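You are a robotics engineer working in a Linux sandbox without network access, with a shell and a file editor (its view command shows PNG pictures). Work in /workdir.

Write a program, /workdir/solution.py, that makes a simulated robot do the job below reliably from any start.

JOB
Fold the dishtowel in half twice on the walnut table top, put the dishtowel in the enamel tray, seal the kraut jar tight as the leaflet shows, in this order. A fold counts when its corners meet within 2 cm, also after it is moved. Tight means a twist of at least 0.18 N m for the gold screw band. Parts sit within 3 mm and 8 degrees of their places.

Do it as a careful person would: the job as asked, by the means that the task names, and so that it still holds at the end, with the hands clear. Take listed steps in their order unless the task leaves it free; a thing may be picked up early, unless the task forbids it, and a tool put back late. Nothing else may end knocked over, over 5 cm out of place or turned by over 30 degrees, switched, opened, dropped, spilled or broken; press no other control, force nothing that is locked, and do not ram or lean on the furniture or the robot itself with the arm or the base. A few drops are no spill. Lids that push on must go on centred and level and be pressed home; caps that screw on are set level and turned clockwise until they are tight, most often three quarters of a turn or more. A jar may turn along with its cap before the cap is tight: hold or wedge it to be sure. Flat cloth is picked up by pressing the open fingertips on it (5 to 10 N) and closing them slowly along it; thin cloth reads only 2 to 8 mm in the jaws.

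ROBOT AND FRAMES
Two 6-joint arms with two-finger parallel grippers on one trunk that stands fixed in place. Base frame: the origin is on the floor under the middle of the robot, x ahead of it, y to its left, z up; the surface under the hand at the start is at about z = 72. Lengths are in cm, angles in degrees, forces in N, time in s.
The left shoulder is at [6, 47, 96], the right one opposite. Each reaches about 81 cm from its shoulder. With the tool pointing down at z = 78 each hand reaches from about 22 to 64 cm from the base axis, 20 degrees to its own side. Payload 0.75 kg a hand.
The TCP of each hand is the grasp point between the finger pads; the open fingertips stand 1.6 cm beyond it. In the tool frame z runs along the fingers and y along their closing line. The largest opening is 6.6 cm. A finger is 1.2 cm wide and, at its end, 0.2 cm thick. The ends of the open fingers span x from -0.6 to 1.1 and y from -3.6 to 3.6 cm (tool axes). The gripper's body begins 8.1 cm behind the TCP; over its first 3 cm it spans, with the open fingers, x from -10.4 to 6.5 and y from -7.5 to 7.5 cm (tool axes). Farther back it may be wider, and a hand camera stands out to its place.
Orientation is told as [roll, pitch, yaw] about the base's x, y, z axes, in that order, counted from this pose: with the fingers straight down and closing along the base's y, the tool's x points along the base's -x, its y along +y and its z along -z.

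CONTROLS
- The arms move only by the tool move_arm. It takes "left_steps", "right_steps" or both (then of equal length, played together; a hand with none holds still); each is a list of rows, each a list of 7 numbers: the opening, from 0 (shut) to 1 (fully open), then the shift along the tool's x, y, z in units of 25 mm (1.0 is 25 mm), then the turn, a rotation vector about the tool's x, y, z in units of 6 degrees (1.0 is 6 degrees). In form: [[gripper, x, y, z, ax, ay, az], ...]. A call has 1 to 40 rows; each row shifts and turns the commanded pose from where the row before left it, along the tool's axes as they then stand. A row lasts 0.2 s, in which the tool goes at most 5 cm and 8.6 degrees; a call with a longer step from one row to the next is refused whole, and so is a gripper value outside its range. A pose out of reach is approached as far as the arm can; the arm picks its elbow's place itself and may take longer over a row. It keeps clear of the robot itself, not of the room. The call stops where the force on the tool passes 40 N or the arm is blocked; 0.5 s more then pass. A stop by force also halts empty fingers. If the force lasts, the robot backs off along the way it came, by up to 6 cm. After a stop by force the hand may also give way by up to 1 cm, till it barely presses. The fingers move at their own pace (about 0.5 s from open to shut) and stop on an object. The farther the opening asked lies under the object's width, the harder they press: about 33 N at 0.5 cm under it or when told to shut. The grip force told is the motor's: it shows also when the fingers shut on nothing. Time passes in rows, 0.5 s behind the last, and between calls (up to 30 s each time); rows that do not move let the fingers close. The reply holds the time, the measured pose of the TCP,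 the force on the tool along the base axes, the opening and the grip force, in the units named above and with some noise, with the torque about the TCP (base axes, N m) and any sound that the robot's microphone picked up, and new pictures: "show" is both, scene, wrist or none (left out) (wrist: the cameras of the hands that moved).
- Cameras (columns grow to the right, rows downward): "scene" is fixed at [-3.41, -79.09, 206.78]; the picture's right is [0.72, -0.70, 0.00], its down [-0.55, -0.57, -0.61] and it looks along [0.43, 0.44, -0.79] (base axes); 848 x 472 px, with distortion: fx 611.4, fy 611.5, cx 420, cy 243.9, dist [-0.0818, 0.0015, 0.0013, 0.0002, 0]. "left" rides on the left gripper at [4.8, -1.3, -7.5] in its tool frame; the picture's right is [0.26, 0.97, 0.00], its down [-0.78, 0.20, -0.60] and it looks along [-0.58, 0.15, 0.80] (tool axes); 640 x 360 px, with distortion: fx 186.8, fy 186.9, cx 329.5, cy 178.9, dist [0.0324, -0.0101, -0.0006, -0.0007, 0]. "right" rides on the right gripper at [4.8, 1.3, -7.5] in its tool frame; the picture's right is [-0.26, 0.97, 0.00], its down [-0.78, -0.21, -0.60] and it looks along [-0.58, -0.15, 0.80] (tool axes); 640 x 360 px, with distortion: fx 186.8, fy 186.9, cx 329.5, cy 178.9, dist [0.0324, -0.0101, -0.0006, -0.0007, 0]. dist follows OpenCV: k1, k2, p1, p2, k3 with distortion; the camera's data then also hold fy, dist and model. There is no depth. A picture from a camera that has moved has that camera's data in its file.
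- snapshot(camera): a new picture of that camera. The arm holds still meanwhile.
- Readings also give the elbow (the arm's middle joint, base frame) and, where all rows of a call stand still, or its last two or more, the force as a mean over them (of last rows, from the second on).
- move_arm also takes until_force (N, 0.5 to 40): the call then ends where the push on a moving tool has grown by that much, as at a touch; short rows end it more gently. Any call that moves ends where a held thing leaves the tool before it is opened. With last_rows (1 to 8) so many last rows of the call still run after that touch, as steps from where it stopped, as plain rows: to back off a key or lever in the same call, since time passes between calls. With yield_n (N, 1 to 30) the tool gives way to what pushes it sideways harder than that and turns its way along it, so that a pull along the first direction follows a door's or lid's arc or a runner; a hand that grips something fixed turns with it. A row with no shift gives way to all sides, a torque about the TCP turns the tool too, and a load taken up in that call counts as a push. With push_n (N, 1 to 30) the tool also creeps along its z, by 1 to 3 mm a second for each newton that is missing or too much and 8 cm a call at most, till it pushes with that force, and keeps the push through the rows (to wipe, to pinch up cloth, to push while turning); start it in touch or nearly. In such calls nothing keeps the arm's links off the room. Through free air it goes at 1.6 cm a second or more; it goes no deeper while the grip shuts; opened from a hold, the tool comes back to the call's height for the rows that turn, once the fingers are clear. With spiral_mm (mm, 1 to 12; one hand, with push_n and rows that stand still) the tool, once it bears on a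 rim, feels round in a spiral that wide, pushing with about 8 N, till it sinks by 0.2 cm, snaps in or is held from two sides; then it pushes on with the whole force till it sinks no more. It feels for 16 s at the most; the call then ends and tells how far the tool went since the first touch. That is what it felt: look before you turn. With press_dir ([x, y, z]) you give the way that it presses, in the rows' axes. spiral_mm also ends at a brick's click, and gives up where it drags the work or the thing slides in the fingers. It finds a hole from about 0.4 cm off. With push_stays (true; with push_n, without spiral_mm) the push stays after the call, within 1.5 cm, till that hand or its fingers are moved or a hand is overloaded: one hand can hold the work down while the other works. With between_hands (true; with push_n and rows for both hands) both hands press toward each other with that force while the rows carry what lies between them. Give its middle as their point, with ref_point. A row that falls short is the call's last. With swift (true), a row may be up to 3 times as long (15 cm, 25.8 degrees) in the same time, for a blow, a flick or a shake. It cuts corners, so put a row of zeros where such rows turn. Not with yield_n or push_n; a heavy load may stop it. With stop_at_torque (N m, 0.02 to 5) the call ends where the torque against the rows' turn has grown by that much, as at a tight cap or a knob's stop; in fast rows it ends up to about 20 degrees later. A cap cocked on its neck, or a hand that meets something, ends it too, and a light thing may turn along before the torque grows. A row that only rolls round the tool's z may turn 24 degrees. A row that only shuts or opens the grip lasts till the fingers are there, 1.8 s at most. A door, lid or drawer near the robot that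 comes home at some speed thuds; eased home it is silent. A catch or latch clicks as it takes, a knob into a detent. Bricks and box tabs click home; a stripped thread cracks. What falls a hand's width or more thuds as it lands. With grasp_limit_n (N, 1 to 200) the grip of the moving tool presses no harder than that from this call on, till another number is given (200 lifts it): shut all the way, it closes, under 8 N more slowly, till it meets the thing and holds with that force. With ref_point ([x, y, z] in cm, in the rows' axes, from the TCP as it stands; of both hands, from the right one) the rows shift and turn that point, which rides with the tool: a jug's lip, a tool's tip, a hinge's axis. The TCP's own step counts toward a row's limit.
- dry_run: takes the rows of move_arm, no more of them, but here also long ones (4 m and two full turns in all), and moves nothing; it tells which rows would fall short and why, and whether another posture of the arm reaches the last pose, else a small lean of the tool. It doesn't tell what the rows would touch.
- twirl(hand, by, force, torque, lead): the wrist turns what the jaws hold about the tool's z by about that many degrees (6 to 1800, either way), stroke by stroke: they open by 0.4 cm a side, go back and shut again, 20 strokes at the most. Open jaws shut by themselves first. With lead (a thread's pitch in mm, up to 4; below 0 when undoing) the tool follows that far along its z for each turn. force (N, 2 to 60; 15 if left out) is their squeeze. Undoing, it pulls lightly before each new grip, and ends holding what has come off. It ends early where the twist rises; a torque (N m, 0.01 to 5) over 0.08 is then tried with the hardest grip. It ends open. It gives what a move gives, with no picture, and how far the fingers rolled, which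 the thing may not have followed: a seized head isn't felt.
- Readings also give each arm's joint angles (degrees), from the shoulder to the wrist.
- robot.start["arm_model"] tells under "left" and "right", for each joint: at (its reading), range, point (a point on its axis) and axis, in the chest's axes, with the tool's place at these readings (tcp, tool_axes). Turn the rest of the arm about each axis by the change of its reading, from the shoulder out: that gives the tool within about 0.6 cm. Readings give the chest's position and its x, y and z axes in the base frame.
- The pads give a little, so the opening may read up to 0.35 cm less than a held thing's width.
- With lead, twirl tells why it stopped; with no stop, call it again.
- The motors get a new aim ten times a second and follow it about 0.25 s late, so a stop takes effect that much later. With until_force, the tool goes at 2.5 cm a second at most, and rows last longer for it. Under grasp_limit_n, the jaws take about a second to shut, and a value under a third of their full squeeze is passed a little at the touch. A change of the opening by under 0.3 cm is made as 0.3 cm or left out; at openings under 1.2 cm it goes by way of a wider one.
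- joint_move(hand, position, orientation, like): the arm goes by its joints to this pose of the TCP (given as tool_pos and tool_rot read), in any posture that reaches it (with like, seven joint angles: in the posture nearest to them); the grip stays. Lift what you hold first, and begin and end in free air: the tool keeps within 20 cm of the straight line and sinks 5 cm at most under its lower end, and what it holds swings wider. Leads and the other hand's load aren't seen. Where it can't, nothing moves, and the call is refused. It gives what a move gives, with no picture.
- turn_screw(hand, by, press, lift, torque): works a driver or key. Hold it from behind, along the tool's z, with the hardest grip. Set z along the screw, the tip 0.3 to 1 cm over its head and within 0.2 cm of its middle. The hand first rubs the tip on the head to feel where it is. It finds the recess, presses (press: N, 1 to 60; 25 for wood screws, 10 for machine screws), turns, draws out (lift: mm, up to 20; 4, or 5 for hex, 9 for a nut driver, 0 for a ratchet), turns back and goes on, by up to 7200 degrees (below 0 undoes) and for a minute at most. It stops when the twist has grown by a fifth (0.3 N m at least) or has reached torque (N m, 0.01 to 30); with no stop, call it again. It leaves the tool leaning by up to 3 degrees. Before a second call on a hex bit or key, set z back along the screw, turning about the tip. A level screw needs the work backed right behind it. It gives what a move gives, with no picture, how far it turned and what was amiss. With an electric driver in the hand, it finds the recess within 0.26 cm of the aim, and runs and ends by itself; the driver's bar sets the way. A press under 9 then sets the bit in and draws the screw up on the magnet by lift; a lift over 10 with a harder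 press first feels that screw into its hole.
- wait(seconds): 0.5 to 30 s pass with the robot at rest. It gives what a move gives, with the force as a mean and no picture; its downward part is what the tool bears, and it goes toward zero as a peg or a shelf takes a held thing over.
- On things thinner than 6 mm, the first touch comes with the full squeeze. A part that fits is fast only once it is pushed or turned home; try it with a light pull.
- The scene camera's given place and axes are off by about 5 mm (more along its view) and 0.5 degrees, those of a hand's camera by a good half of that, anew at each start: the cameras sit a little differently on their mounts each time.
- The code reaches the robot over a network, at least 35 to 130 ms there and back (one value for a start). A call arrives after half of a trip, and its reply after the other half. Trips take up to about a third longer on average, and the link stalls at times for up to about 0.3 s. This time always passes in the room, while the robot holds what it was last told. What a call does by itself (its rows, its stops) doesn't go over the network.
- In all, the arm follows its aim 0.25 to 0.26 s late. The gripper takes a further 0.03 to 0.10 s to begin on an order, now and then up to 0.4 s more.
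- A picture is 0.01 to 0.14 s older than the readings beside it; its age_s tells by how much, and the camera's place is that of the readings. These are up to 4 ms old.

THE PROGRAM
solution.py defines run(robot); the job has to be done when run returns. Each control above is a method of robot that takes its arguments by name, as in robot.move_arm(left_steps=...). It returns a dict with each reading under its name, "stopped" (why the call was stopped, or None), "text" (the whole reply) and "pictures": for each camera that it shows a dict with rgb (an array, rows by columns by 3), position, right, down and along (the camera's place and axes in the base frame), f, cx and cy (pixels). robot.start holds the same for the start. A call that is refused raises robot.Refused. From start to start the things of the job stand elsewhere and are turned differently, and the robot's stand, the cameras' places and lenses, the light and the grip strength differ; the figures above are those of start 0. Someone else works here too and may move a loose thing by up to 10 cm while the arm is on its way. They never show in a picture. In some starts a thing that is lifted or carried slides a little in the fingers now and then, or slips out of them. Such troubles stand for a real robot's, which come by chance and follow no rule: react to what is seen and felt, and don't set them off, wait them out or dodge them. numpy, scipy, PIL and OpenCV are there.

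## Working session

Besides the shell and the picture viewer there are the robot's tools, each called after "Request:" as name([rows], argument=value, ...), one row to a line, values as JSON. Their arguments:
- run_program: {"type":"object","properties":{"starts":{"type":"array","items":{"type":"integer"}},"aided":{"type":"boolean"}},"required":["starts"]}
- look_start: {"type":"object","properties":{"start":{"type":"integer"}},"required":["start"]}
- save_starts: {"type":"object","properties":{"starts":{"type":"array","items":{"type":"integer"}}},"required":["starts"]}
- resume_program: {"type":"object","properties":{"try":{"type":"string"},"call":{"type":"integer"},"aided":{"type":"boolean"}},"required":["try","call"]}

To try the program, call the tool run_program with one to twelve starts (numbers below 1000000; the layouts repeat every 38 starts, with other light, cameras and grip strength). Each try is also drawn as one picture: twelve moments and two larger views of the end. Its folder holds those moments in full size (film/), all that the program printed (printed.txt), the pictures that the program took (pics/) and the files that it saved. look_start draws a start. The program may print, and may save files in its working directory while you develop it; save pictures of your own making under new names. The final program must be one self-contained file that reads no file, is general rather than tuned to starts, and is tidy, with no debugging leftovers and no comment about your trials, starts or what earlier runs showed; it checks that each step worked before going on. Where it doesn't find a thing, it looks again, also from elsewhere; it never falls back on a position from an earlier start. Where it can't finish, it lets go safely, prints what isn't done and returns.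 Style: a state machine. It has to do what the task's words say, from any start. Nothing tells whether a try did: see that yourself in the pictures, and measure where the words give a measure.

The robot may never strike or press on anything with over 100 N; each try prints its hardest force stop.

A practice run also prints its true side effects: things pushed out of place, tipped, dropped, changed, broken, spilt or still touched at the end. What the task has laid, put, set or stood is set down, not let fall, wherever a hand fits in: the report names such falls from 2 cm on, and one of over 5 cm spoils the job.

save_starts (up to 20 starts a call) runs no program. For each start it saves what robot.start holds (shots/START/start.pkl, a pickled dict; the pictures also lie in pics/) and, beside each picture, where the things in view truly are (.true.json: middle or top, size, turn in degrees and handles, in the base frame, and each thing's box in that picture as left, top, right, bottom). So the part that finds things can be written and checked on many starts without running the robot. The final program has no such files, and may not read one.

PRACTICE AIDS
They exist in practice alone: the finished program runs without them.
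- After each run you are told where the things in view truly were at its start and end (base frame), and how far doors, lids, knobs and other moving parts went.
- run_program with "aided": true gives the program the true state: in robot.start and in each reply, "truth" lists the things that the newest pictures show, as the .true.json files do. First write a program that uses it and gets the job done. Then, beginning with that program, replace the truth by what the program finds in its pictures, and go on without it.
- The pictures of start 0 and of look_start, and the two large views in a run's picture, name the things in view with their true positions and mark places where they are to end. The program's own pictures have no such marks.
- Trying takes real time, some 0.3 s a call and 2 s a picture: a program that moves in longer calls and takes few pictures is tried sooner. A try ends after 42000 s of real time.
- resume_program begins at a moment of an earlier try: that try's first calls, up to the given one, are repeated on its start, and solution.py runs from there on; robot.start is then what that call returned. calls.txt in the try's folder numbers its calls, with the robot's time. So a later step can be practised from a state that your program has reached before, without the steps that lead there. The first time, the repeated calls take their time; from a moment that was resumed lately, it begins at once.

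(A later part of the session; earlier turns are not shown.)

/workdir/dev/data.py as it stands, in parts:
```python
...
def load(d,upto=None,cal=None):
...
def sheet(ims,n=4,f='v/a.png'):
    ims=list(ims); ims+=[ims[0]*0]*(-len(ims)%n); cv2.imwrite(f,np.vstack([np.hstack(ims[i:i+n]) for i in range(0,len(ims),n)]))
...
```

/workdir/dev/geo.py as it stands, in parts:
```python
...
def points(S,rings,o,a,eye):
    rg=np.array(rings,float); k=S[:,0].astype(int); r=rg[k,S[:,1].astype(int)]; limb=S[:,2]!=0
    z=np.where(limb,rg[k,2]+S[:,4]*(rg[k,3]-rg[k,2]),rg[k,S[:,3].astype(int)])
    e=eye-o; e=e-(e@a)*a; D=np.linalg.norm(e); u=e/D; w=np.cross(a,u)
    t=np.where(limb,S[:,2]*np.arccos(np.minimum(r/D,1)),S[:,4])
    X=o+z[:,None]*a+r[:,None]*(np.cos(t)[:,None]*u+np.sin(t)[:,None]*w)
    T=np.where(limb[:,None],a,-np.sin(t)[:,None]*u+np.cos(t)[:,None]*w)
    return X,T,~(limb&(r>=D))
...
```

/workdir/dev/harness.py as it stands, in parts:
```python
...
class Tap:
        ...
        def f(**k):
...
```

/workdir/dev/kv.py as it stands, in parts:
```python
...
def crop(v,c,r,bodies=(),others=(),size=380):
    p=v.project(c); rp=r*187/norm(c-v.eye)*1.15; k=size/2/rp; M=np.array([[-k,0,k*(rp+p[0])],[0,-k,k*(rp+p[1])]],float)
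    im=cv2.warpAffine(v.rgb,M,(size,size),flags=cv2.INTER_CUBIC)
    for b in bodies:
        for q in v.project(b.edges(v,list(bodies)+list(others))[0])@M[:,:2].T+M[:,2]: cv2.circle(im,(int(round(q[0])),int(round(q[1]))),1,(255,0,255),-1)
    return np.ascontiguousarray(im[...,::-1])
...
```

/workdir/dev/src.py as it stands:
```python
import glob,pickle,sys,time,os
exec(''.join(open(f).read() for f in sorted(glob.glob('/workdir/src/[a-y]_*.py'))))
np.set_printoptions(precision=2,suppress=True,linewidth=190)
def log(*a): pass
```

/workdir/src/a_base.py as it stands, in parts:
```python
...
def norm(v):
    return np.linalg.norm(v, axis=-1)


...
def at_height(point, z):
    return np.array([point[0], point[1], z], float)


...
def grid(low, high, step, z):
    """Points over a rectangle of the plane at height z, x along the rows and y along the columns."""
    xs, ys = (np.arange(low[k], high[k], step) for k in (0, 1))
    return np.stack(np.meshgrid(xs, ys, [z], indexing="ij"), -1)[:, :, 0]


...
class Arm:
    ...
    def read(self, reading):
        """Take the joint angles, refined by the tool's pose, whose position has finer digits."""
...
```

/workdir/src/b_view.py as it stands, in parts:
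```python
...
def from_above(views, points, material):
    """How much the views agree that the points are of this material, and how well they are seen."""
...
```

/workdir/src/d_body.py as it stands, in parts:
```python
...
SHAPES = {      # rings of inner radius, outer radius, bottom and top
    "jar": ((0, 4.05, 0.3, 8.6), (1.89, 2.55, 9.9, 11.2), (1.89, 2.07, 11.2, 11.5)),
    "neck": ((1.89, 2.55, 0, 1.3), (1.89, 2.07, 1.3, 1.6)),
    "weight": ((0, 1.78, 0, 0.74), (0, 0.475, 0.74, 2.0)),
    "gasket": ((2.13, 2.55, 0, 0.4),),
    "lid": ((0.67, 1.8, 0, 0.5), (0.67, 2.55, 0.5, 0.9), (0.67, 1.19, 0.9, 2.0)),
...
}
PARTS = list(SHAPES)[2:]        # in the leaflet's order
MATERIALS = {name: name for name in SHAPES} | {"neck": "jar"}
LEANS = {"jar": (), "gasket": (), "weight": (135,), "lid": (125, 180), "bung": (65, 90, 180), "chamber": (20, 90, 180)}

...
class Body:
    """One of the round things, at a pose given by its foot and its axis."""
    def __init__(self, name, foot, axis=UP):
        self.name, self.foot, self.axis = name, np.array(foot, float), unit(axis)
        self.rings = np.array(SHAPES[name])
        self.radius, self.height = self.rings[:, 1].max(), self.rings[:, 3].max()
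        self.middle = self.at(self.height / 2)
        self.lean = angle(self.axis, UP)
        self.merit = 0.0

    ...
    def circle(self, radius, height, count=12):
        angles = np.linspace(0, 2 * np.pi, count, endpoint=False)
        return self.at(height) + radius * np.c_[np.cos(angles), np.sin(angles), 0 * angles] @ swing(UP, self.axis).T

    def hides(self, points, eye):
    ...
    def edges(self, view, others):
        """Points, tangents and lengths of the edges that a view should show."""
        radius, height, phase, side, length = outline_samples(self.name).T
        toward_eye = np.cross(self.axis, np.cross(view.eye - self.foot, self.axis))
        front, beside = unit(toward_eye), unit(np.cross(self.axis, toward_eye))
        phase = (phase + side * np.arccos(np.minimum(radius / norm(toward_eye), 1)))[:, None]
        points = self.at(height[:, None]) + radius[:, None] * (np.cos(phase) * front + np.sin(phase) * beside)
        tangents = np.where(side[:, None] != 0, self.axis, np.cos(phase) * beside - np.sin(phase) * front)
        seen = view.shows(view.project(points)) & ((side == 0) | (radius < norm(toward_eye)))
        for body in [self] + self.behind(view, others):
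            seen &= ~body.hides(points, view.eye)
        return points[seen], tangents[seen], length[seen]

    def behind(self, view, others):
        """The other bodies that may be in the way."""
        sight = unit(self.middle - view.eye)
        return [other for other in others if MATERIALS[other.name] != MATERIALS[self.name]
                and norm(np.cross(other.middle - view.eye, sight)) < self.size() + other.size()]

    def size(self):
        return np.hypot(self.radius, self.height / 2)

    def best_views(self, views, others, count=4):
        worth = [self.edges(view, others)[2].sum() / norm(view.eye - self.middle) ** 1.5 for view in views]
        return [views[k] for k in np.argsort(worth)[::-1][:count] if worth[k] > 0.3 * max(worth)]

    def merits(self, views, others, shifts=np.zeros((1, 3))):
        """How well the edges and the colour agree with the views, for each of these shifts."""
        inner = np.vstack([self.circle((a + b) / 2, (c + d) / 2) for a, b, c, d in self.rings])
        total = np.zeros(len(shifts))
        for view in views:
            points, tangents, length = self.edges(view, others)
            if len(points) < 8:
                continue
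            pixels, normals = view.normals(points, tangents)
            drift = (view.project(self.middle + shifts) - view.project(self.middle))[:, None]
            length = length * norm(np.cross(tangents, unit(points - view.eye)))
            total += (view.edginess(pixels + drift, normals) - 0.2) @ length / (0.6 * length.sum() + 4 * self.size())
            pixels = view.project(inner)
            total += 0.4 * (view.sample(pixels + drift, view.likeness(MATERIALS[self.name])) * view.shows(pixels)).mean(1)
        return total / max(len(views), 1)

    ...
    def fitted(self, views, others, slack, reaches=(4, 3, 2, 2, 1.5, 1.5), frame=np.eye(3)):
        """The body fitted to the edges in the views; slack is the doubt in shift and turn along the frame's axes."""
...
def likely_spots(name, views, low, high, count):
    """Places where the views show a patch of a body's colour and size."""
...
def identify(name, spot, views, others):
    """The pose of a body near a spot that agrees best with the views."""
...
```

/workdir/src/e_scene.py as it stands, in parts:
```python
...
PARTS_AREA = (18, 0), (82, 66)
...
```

View /workdir/v/a.png

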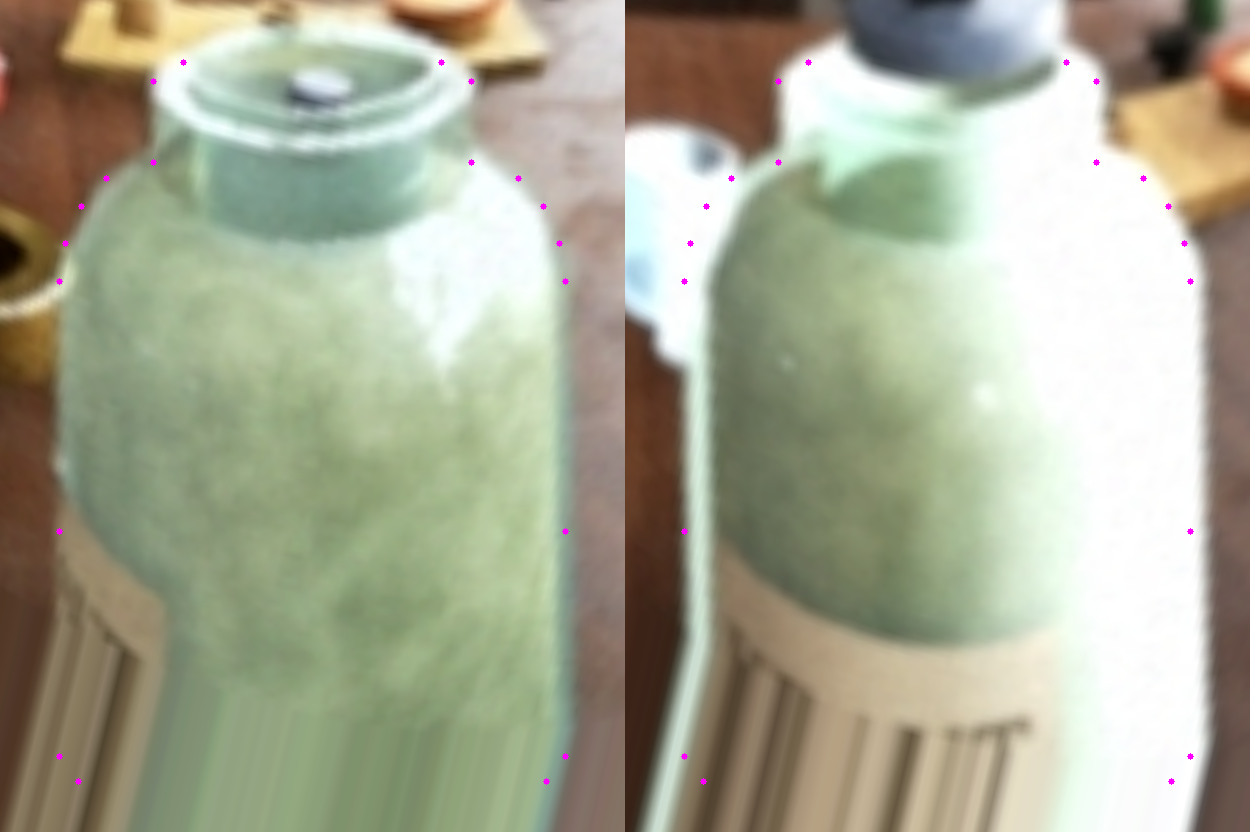

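```bash
cd /workdir && python3 - <<'E'
p='src/d_body.py'; s=open(p).read()
s=s.replace('''    "jar": ((0, 4.05, 0.3, 8.6), (1.89, 2.55, 9.9, 11.2), (1.89, 2.07, 11.2, 11.5)),
    "neck": ((1.89, 2.55, 0, 1.3), (1.89, 2.07, 1.3, 1.6)),
''','''    "jar": ((0, 4.1, 0.2, 7.8), (0, 3.93, 7.8, 8.5), (0, 3.63, 8.5, 9.1), (0, 3.18, 9.1, 9.55),
            (0, 2.55, 9.55, 11.2), (0, 2.07, 11.2, 11.5)),
''').replace("list(SHAPES)[2:]","list(SHAPES)[1:]").replace('''MATERIALS = {name: name for name in SHAPES} | {"neck": "jar"}\n''','')
s=s.replace("MATERIALS[other.name] != MATERIALS[self.name]","other.name != self.name").replace("MATERIALS[self.name]","self.name")
s=s.replace('''        return points[seen], tangents[seen], length[seen]''','''        if self.name == "jar":      # of the glass only the silhouette shows
            seen &= ~self.hides(points, 2 * points - view.eye)
        return points[seen], tangents[seen], length[seen]''')
s=s.replace("+ 4 * self.size())","+ min(4 * self.size(), 12))")
open(p,'w').write(s)
E
cat > dev/t.py <<'E'
exec(open('/workdir/dev/data.py').read())
for s in(0,3,4,5,6,10):
    arms,views,T=load(f'runs/021_start{s}',22); vs=[v for v in views if v.arm is arms[0] and v.call>0]; c=np.array(T['jar']['centre']); c=[v for v in vs if 'jar' in v.T][0].T['jar']['centre']; o=f'{s}'
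    for V in(vs[:8],vs[8:10]):
        t=time.time(); fits=[identify('jar',p,V,[]) for p in likely_spots('jar',V,*PARTS_AREA,3)]
        o+=' || '+' '.join(f"{(f.middle-c).round(2 if norm(f.middle-c)<1 else 0)} {f.merit:.2f}" for f in fits)+' %.1fs'%(time.time()-t)
    print(o)
for s in(4,10):
    arms,views,T=load(f'runs/021_start{s}',40); vs=[v for v in views if v.arm is arms[0]][-3:]; c=np.array(vs[-1].T['jar']['centre']); b=Body('jar',at_height(c,72))
    print([ (b.fitted(V,[],(1,1,.01,.01,.01,.01)).middle-c).round(2) for V in (vs[:1],vs[1:2],vs[2:],vs)],b.fitted(vs,[],(1,1,1,.01,.01,.01)).middle-c)
E
python3 dev/t.py
```

```text
0 || [-1. -0. -0.] 0.24 [-0.02  0.78 -0.21] 0.32 [ 5.  1. -0.] 0.05 2.6s || [-10.   4.  -0.] 0.08 0.1s
3 || [-1.  0. -0.] 0.21 [ 25. -11.  -0.] -0.01 [26. -5. -0.] -0.08 0.5s || [-0.65  0.63 -0.3 ] 0.31 [ 7.  9. -0.] 0.02 0.2s
4 || [0.03 0.04 0.1 ] 0.62 [15. -9. -0.] -0.08 [16. 40. -0.] 0.04 0.5s || [0.04 0.09 0.15] 0.85 [ 13. -22.  -0.] -0.05 [12. -9. -0.] -0.01 0.3s
5 || [-0.58 -0.24 -0.11] 0.52 [-1. -2. -0.] 0.12 [-2. -2. -0.] 0.05 0.6s || [-2. -2. -0.] 0.08 [-9.  9. -0.] 0.05 [-9.  6. -0.] 0.04 0.2s
6 || [ 0.08 -0.72 -0.23] 0.58 [18.  4. -0.] 0.02 [11. 42. -0.] -0.01 0.4s || [-4.  1. -0.] 0.17 [-15.  13.  -0.] -0.03 [-17.  15.  -0.] 0.11 0.2s
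10 || [-0.29 -0.04  0.05] 0.67 [-1. -4. -0.] -0.08 [32. 34. -0.] -0.09 0.4s || [-0.21 -0.02  0.04] 0.84 [ 24. -16.  -0.] 0.06 [ 5. 15. -0.] -0.01 0.2s
[array([0.11, 0.05, 0.05]), array([0.03, 0.07, 0.05]), array([0.06, 0.07, 0.05]), array([0.06, 0.08, 0.05])] [0.06 0.08 0.08]
[array([-0.2 , -0.02,  0.05]), array([-0.09,  0.17,  0.05]), array([-0.21,  0.01,  0.05]), array([-0.22, -0.  ,  0.05])] [-0.22 -0.    0.05]
```

```bash
cd /workdir && grep "err" runs/021_start10/log.txt | head -8 | cut -c1-100; cat > dev/t.py <<'E'
import sys; sys.argv=sys.argv[:1]
exec(open('/workdir/dev/kv.py').read())
ims=[]
for s in(0,3,5,6):
    arms,views,T=load(f'runs/021_start{s}',22); vs=[v for v in views if v.arm is arms[0] and v.call>0]; c=[v for v in vs if 'jar' in v.T][0].T['jar']['centre']; b=Body('jar',at_height(c,72))
    V=b.best_views(vs[:8],[]); print(s,[vs.index(v) for v in V],b.fitted(V,[],(1,1,.2,.1,.1,.1)).merit,[round(b.merits([v],[])[0],2) for v in V],(likely_spots('jar',vs[:8],*PARTS_AREA,3)-b.middle)[:,:2].tolist())
    ims+=[crop(v,b.middle,9,[b],size=300) for v in (V+V)[:4]]
    P=grid(*PARTS_AREA,.25,78); L=from_above(vs[:8],P,'jar')[0]; im=cv2.cvtColor((L*255).astype(np.uint8),cv2.COLOR_GRAY2BGR); cv2.circle(im,(int((c[1]-0)*4),int((c[0]-18)*4)),16,(0,0,255)); ims.append(cv2.resize(im,(300,300)))
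sheet(ims,5)
E
python3 dev/t.py
```

```text
[9 t23] jar [43.8 16.7 77.3] lean 0 m0.33 err [-0.33 -0.04 -0.37] T0
[9 t23] weight [53.6 22.4 73. ] lean 0 m0.72 err [-0.23 -0.07 -0.05] T0
[9 t23] gasket [59.6 33.1 74.4] lean 0 m0.98 err [-0.28 -0.15 -0.01] T0
[9 t23] lid [26.5 31.9 72.9] lean 0 m0.62 err [-0.23 -0.05 -0.05] T0
[9 t23] band [31.1 17.7 72.8] lean 0 m0.85 err [-0.2  -0.08 -0.08] T0
[9 t23] bung [58.4 40.2 72.9] lean 0 m0.58 err [-0.2   0.04  0.02] T0
[9 t23] chamber [39.4 26.1 74.5] lean 0 m0.53 err [-0.24 -0.05 -0.  ] T0
[9 t23] bell [61.8 44.8 73.6] lean 180 m0.66 err [-0.21 -0.01  0.07] T0
0 [7, 6, 4] 0.6347505671410937 [np.float64(0.49), np.float64(0.65), np.float64(0.61)] [[-2.450000000000003, -0.6499999999999986], [-0.7000000000000028, 2.1000000000000014], [5.799999999999997, 0.10000000000000142]]
3 [5, 7, 6, 0] 0.773854542910949 [np.float64(0.39), np.float64(0.92), np.float64(0.75), np.float64(0.51)] [[-2.75, -0.25], [25.5, -10.25], [26.0, -5.5]]
5 [5, 6, 7, 0] 0.6685257267033909 [np.float64(0.4), np.float64(0.37), np.float64(0.34), np.float64(0.34)] [[-2.1499999999999986, 0.0], [-0.8999999999999986, -3.0], [-2.8999999999999986, -3.5]]
6 [6, 7, 4] 0.6020945066829366 [np.float64(0.41), np.float64(0.31), np.float64(0.44)] [[-1.2999999999999972, -2.3999999999999986], [16.700000000000003, 3.1000000000000014], [12.200000000000003, 42.35]]
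```

View /workdir/v/a.png

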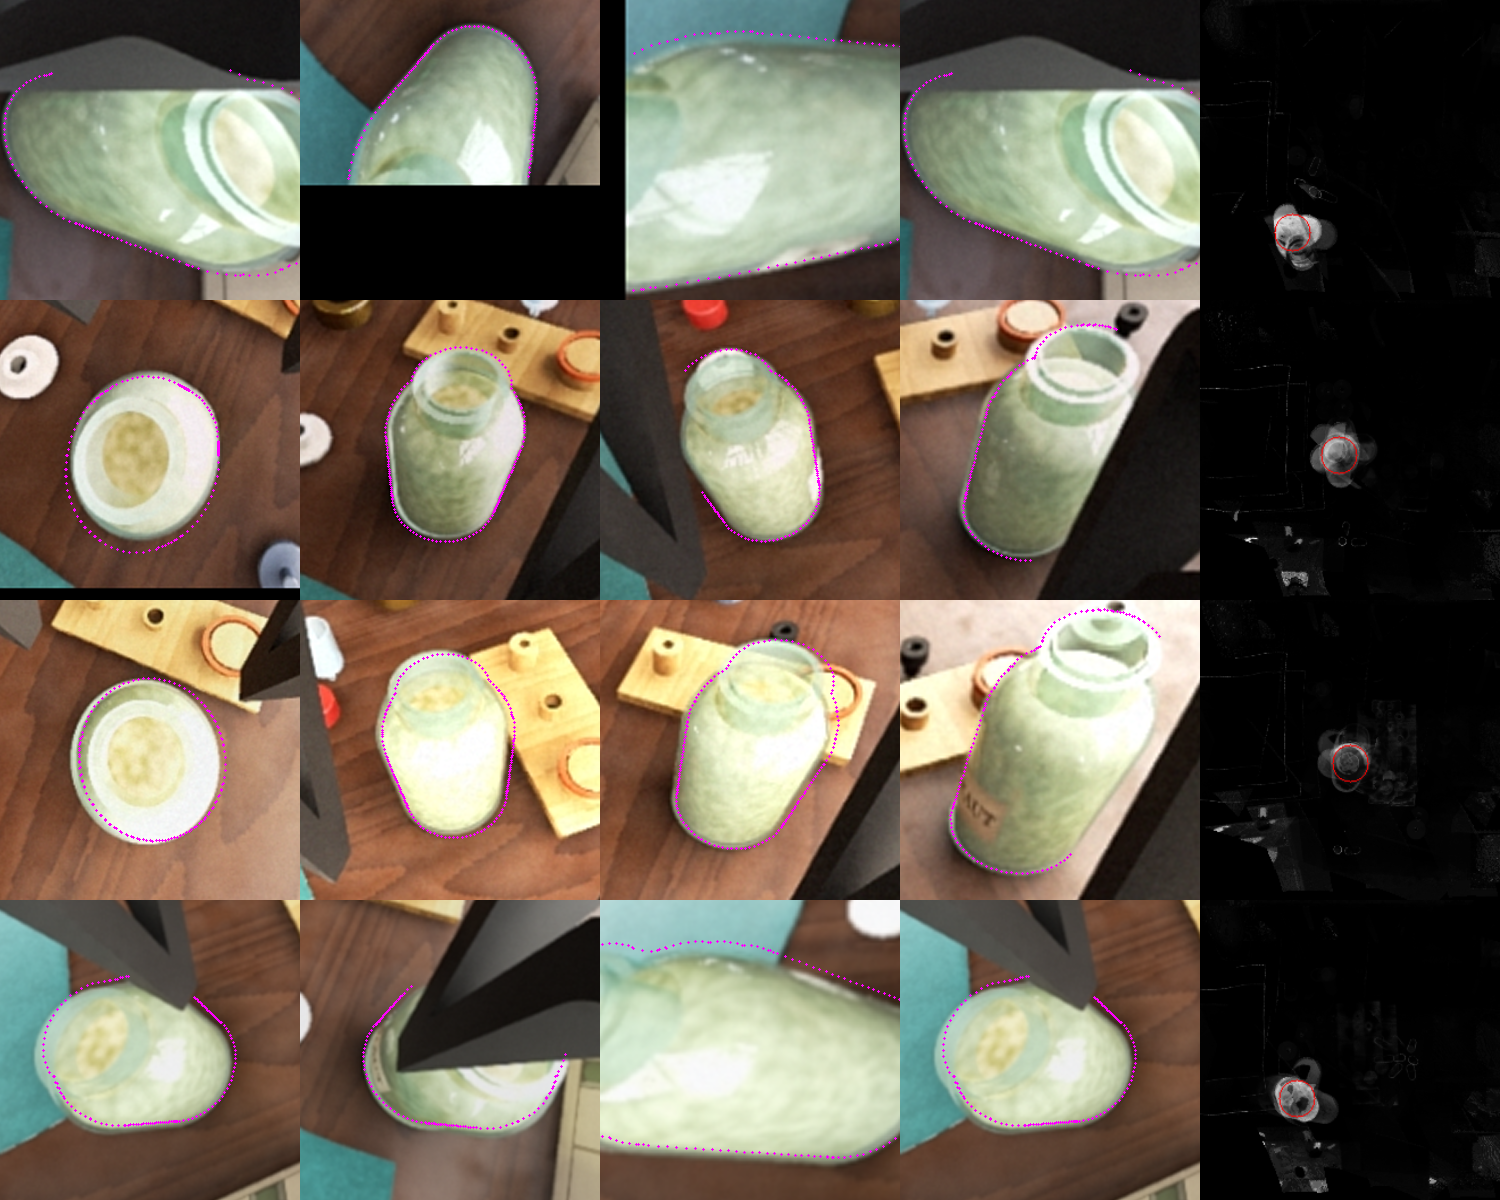

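```bash
cd /workdir; ls; wc -l src/*.py dev/*.py; cat mk.sh; cat src/a_base.py
```

```text
dev
mk.sh
ov.py
ov.txt
ov2.py
pics
runs
shots
solution.py
src
start0
v
   292 src/a_base.py
   263 src/b_view.py
   108 src/c_rig.py
   204 src/d_body.py
   131 src/e_scene.py
   251 src/f_hand.py
   125 src/g_seal.py
    18 dev/a3.py
    72 dev/cl.py
    13 dev/cm.py
    12 dev/col.py
    43 dev/data.py
    16 dev/e1.py
    26 dev/e2.py
    30 dev/e3.py
    28 dev/e4.py
    40 dev/e5.py
    16 dev/e6.py
    15 dev/fing.py
    26 dev/fr.py
    16 dev/fr2.py
    10 dev/fr3.py
    89 dev/geo.py
    57 dev/harness.py
    22 dev/kin.py
    21 dev/kv.py
    17 dev/loc0.py
    77 dev/mock.py
    14 dev/mont.py
    17 dev/ortho.py
    11 dev/ortho2.py
    11 dev/ovl.py
    17 dev/pl.py
     6 dev/recal.py
    29 dev/reg.py
    79 dev/sfm.py
     4 dev/src.py
     9 dev/t.py
    14 dev/tcal.py
    18 dev/tcal2.py
    48 dev/vis0.py
    11 dev/x1.py
    16 dev/x2.py
    21 dev/x3.py
    19 dev/x4.py
    24 dev/x5.py
    29 dev/x6.py
    19 dev/x7.py
    71 dev/xlib.py
    15 dev/y1.py
    29 dev/z1.py
  2569 total
#!/bin/sh
# usage: mk.sh DEVFILE...
cd /workdir; (cat src/[a-y]_*.py; cat dev/harness.py; for f in "$@"; do cat dev/$f.py; done) > solution.py; python -c "import solution"
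"""Fold a dishtowel twice, lay it in the tray, and seal the kraut jar with its airlock lid.

Lengths are in cm and angles in degrees. A pose is a pair (position, axes as columns).
"""
import functools
import itertools

import cv2
import numpy as np
from scipy import ndimage, optimize, sparse

X, Y, UP = np.eye(3)
TABLE = 72.0
FINGER = 1.6        # from the TCP to the fingertips
JAWS = 6.6          # largest opening
JOINTS = [0, 1, 3, 4, 5, 6]
POINTING_DOWN = np.diag([-1.0, 1.0, -1.0])
FINGER_SECTIONS = np.array([        # corners of a finger's cross sections, from its inner face
    [[-half, 0, z], [half, 0, z], [half, thick, z], [-half, thick, z]]
    for z, half, thick in ((1.6, 0.62, 0.25), (0, 0.9, 0.8), (-2.8, 1.5, 2.2), (-3.8, 2.2, 4.0), (-8, 2.4, 4.3))])


class Trouble(Exception):
    """A step did not work."""


# ---------------------------------------------------------------- geometry

def norm(v):
    return np.linalg.norm(v, axis=-1)


def unit(v):
    v = np.asarray(v, float)
    return v / np.maximum(norm(v), 1e-12)[..., None]


def turn(vector):
    """Rotation matrix of a rotation vector."""
    return cv2.Rodrigues(np.radians(np.asarray(vector, float)))[0]


def turn_of(matrix):
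    """Rotation vector of a rotation matrix."""
    half = (matrix - matrix.T)[[2, 0, 1], [1, 2, 0]] / 2
    cosine = (np.trace(matrix) - 1) / 2
    if cosine < -0.99:
        return np.degrees(cv2.Rodrigues(np.ascontiguousarray(matrix))[0].ravel())
    return unit(half) * np.degrees(np.arctan2(norm(half), cosine))


def angle(a, b):
    return np.degrees(np.arccos(np.clip(np.sum(unit(a) * unit(b), -1), -1, 1)))


def swing(a, b):
    """The smallest rotation that takes direction a to direction b."""
    return turn(unit(np.cross(a, b) + 1e-9 * Y) * angle(a, b))


def bearing(v):
    return np.degrees(np.arctan2(v[1], v[0]))


def toward(heading):
    return turn(UP * heading) @ X


def wrap(degrees, period=360):
    return (degrees + period / 2) % period - period / 2


def at_height(point, z):
    return np.array([point[0], point[1], z], float)


def tool_axes(heading, tilt=0.0, roll=0.0):
    """Fingers down with the camera behind them, then tipped forward along the heading."""
    return turn(UP * heading) @ turn(-Y * tilt) @ turn(X * roll) @ POINTING_DOWN


def grid(low, high, step, z):
    """Points over a rectangle of the plane at height z, x along the rows and y along the columns."""
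    xs, ys = (np.arange(low[k], high[k], step) for k in (0, 1))
    return np.stack(np.meshgrid(xs, ys, [z], indexing="ij"), -1)[:, :, 0]


def box_distance(beyond):
    """Signed distance from a box, given how far points lie beyond its faces."""
    return norm(np.maximum(beyond, 0)) + np.minimum(beyond.max(-1), 0)


def raised(pose, height):
    return pose[0] + UP * height, pose[1]


def cross_matrix(v):
    return np.cross(np.eye(3), v[..., None, :])


# ---------------------------------------------------------------- arms

class Arm:
    """Kinematics of one arm, with its calibration and an estimate of its joints' friction.

    A joint moves only once its command leads it by more than its friction holds. The lead
    needed is the middle of that dead band plus or minus its half width; both are tracked.
    """

    STIFFNESS = np.array([300.0, 300, 300, 60, 60, 60])     # N cm per degree
    HALF_BAND = np.array([0.16, 0.0, 0.45, 0.18, 0.25, 0.16])
    FINE_GAIN = np.array([4.0, 22, 6, 2, 2.5, 1.5])         # lead per degree still to go

    def __init__(self, name, reading):
        self.name = name
        model = reading["arm_model"][name]
        chest = np.round(reading["chest position"], 1)
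        self.home = np.array(model["at"])[JOINTS]
        self.limits = np.array(model["range"])[JOINTS]
        self.pivots = np.array(model["point"])[JOINTS] + chest
        self.hinges = unit(np.array(model["axis"])[JOINTS])
        self.tool = np.array(model["tcp"]) + chest, turn(turn_of(np.array(model["tool_axes"]).T))
        self.shoulder = self.pivots[1]
        self.hand = np.sign(self.hinges[0, 2])          # the arms are mirror images
        self.wrist_length = norm(self.tool[0] - self.pivots[4])
        self.span = norm(self.pivots[2] - self.shoulder) + norm(self.pivots[4] - self.pivots[2])
        self.offsets, self.sag, self.white = np.zeros(6), np.zeros(6), np.ones(3)
        self.band = np.zeros((6, 2))
        self.band_doubt = np.tile(np.diag([0.5, 0.04]) ** 2, (6, 1, 1))
        self.read(reading)
        self.opening = self.width
        self.forget_command()
        camera = reading["pictures"][name]
        position, axes = self.command
        self.mount = (axes.T @ (camera["position"] - position), axes.T @ camera_axes(camera))

    def forward(self, q):
        """Tool pose and Jacobian (per degree) for joint angles q."""
        axes, shift, hinges, pivots = np.eye(3), np.zeros(3), [], []
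        for hinge, pivot, change in zip(self.hinges, self.pivots, q - self.home):
            hinges.append(axes @ hinge)
            pivots.append(axes @ pivot + shift)
            step = turn(hinge * change)
            shift = shift + axes @ (pivot - step @ pivot)
            axes = axes @ step
        position, hinges = axes @ self.tool[0] + shift, np.array(hinges)
        levers = np.radians(np.cross(hinges, position - np.array(pivots)))
        return position, axes @ self.tool[1], np.vstack([levers.T, hinges.T])

    def inverse(self, position, axes, q):
        for _ in range(60):
            p, r, jacobian = self.forward(q)
            error = np.r_[position - p, turn_of(axes @ r.T)]
            if np.abs(error).max() < 1e-3:
                break
            step = np.linalg.solve(jacobian.T @ jacobian + 1e-5 * np.eye(6), jacobian.T @ error)
            q = q + step * min(1, 15 / np.abs(step).max())
        return q

    def levers(self, q):
        """Lever of the hand's weight about each joint."""
        _, axes, jacobian = self.forward(q)
        return -np.degrees(jacobian[2]) + np.cross(jacobian[3:].T, 11 * axes[:, 2])[:, 2]

    def true_pose(self, q):
        return self.forward(q + self.offsets + self.sag * self.levers(q))[:2]

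    def joints_for(self, position, axes, near=None):
        """Joint readings at which the tool truly has this pose."""
        if near is None:
            near = np.array([0.0, 15, 90, 0, 70, 0])
            near[0] = self.hand * bearing(position - self.wrist_length * axes[:, 2] - self.shoulder)
            upright = swing(axes[:, 2], -UP) @ axes
            near[5] = wrap(near[0] - self.hand * bearing(-upright[:, 0]))
        q = self.inverse(position, axes, near + self.offsets) - self.offsets
        return q - self.sag * self.levers(q)

    def stretch(self, position, axes):
        """How much the arm lacks of being straight."""
        return self.span - norm(position - self.wrist_length * axes[:, 2] - self.shoulder)

    def reaches(self, position, axes, spare=2.5):
        if self.stretch(position, axes) < spare:
            return False
        q = self.joints_for(position, axes)
        return bool(np.all((q > self.limits[:, 0] + 4) & (q < self.limits[:, 1] - 4)) and abs(q[3]) < 110 and q[4] > 18
                    and norm(self.true_pose(q)[0] - position) < 0.1)

    @property
    def pose(self):
        return self.true_pose(self.q)

    def camera_pose(self, q):
        position, axes = self.true_pose(q)
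        return position + axes @ self.mount[0], axes @ self.mount[1]

    def read(self, reading):
        """Take the joint angles, refined by the tool's pose, whose position has finer digits."""
        roll, pitch, yaw = reading[self.name + "_tool_rot"]
        q = np.array(reading[self.name + "_joint angles"])[JOINTS]
        position, axes, jacobian = self.forward(q)
        error = np.r_[reading[self.name + "_tool_pos"] - position, turn_of(tool_axes(yaw, -pitch, roll) @ axes.T)]
        weighted = jacobian.T * [25, 25, 25, 1, 1, 1]
        self.q = q + np.linalg.solve(weighted @ jacobian + np.eye(6), weighted @ error)
        self.width = reading[self.name + "_gripper_width"]
        self.force = np.array(reading.get(self.name + "_mean force", reading[self.name + "_wrist_force"]))
        self.torque = np.array(reading[self.name + "_wrist_torque"])

    def forget_command(self):
        """The robot has made the measured pose its commanded one."""
        self.aim = self.q.copy()
        self.command = self.forward(self.aim)[:2]
        self.goal, self.push = self.pose, np.zeros(3)
        self.band[:, 0] = 0
        self.band_doubt[:, 0, :] = self.band_doubt[:, :, 0] = 0
        self.band_doubt[:, 0, 0] = 0.3 ** 2

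    def dead_band(self, q):
        load = max(self.levers(q)[1], 10)
        middle = self.band[:, 0] + [0, 0.4 - 0.026 * load, 0.05, 0, -0.05, 0]
        half = self.band[:, 1] + self.HALF_BAND + [0, 0.026 * load, 0, 0, 0, 0]
        return middle, np.maximum(half, 0.03)

    def learn_friction(self, before):
        """Kalman update of the dead bands after a move through free air."""
        middle, half = self.dead_band(self.q)
        travel = min(norm(self.q - before), 40)
        self.band_doubt += np.diag([0.04 + 0.008 * travel, 0.001 * travel]) ** 2
        for j in np.flatnonzero(np.abs(self.stroke) > 0.25):
            row = np.array([1, np.sign(self.stroke[j])])
            surprise = self.farthest[j] - self.q[j] - row[1] * half[j] - middle[j]
            gain = self.band_doubt[j] @ row / (row @ self.band_doubt[j] @ row + 0.08 ** 2)
            self.band[j] += gain * surprise
            self.band_doubt[j] -= np.outer(gain, row @ self.band_doubt[j])
        self.band[:, 0] += 0.5 * (np.abs(self.stroke) <= 0.25) * np.clip(self.wanted - self.q, -0.15, 0.15)

    def error(self):
        """How far the fingers are from their goal."""
        (p0, r0), (p1, r1) = self.pose, self.goal
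        return norm(p1 - p0) + 2 * np.radians(norm(turn_of(r0.T @ r1)))

    def split_turn(self, pose):
        """The turn from the goal to a pose, as a swing and a spin that the wrist's range allows."""
        whole, spin = self.goal[1].T @ pose[1], 0.0
        if norm(turn_of(whole)) > (45 if abs(self.q[5]) < 125 else 8):
            spin = self.hand * (self.joints_for(*pose)[5] - self.joints_for(*self.goal)[5])
        return turn_of(whole @ turn(-UP * spin)), spin

    def turn_to(self, pose):
        rest, spin = self.split_turn(pose)
        return norm(rest + UP * spin)

    def path(self, pose, count):
        """Poses on the straight way from the goal to a pose, which becomes the goal."""
        (p0, r0), (p1, r1) = self.goal, pose
        rest, spin = self.split_turn(pose)
        self.goal = np.array(p1, float), r1
        return [(p0 + (p1 - p0) * t, r0 @ turn(rest * t) @ turn(UP * spin * t))
                for t in np.arange(1, count + 1) / count]

    def row_toward(self, aim, opening):
        """The longest allowed row toward these joint angles."""
        self.aim = aim
        position, axes, _ = self.forward(aim)
        shift = self.command[1].T @ (position - self.command[0])
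        spin = turn_of(self.command[1].T @ axes)
        share = 1 / max(1, norm(shift) / 4.9, norm(spin) / 8.5)
        self.arrived = share == 1
        self.command = self.command[0] + self.command[1] @ shift * share, self.command[1] @ turn(spin * share)
        return [float(np.clip(opening / JAWS, 0, 1)), *(shift * share / 2.5).tolist(), *(spin * share / 6).tolist()]

    def rows(self, poses, openings, pushes):
        """Rows that lead each joint by its friction, and by what makes the tool push as asked."""
        rows, q = [], self.q
        self.wanted, self.stroke = self.q, np.zeros(6)
        for pose, opening, push in zip(poses, openings, pushes):
            q = self.joints_for(*pose, q)
            step = q - self.wanted
            self.stroke = np.where(step * self.stroke < -1e-4, 0, self.stroke) + step
            self.wanted = q
            middle, half = self.dead_band(q)
            lead = middle + half * np.tanh(self.FINE_GAIN * self.stroke / half)
            lead += np.degrees(self.forward(q)[2][:3].T @ push) / self.STIFFNESS
            rows.append(self.row_toward(q + lead, opening))
        while not self.arrived:
            rows.append(self.row_toward(self.aim, self.opening))
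        self.farthest = self.aim
        return rows

    def resting_row(self):
        """A row that takes the lead off the joints, which would else creep on."""
        return self.row_toward(self.wanted + self.dead_band(self.wanted)[0], self.opening)
```

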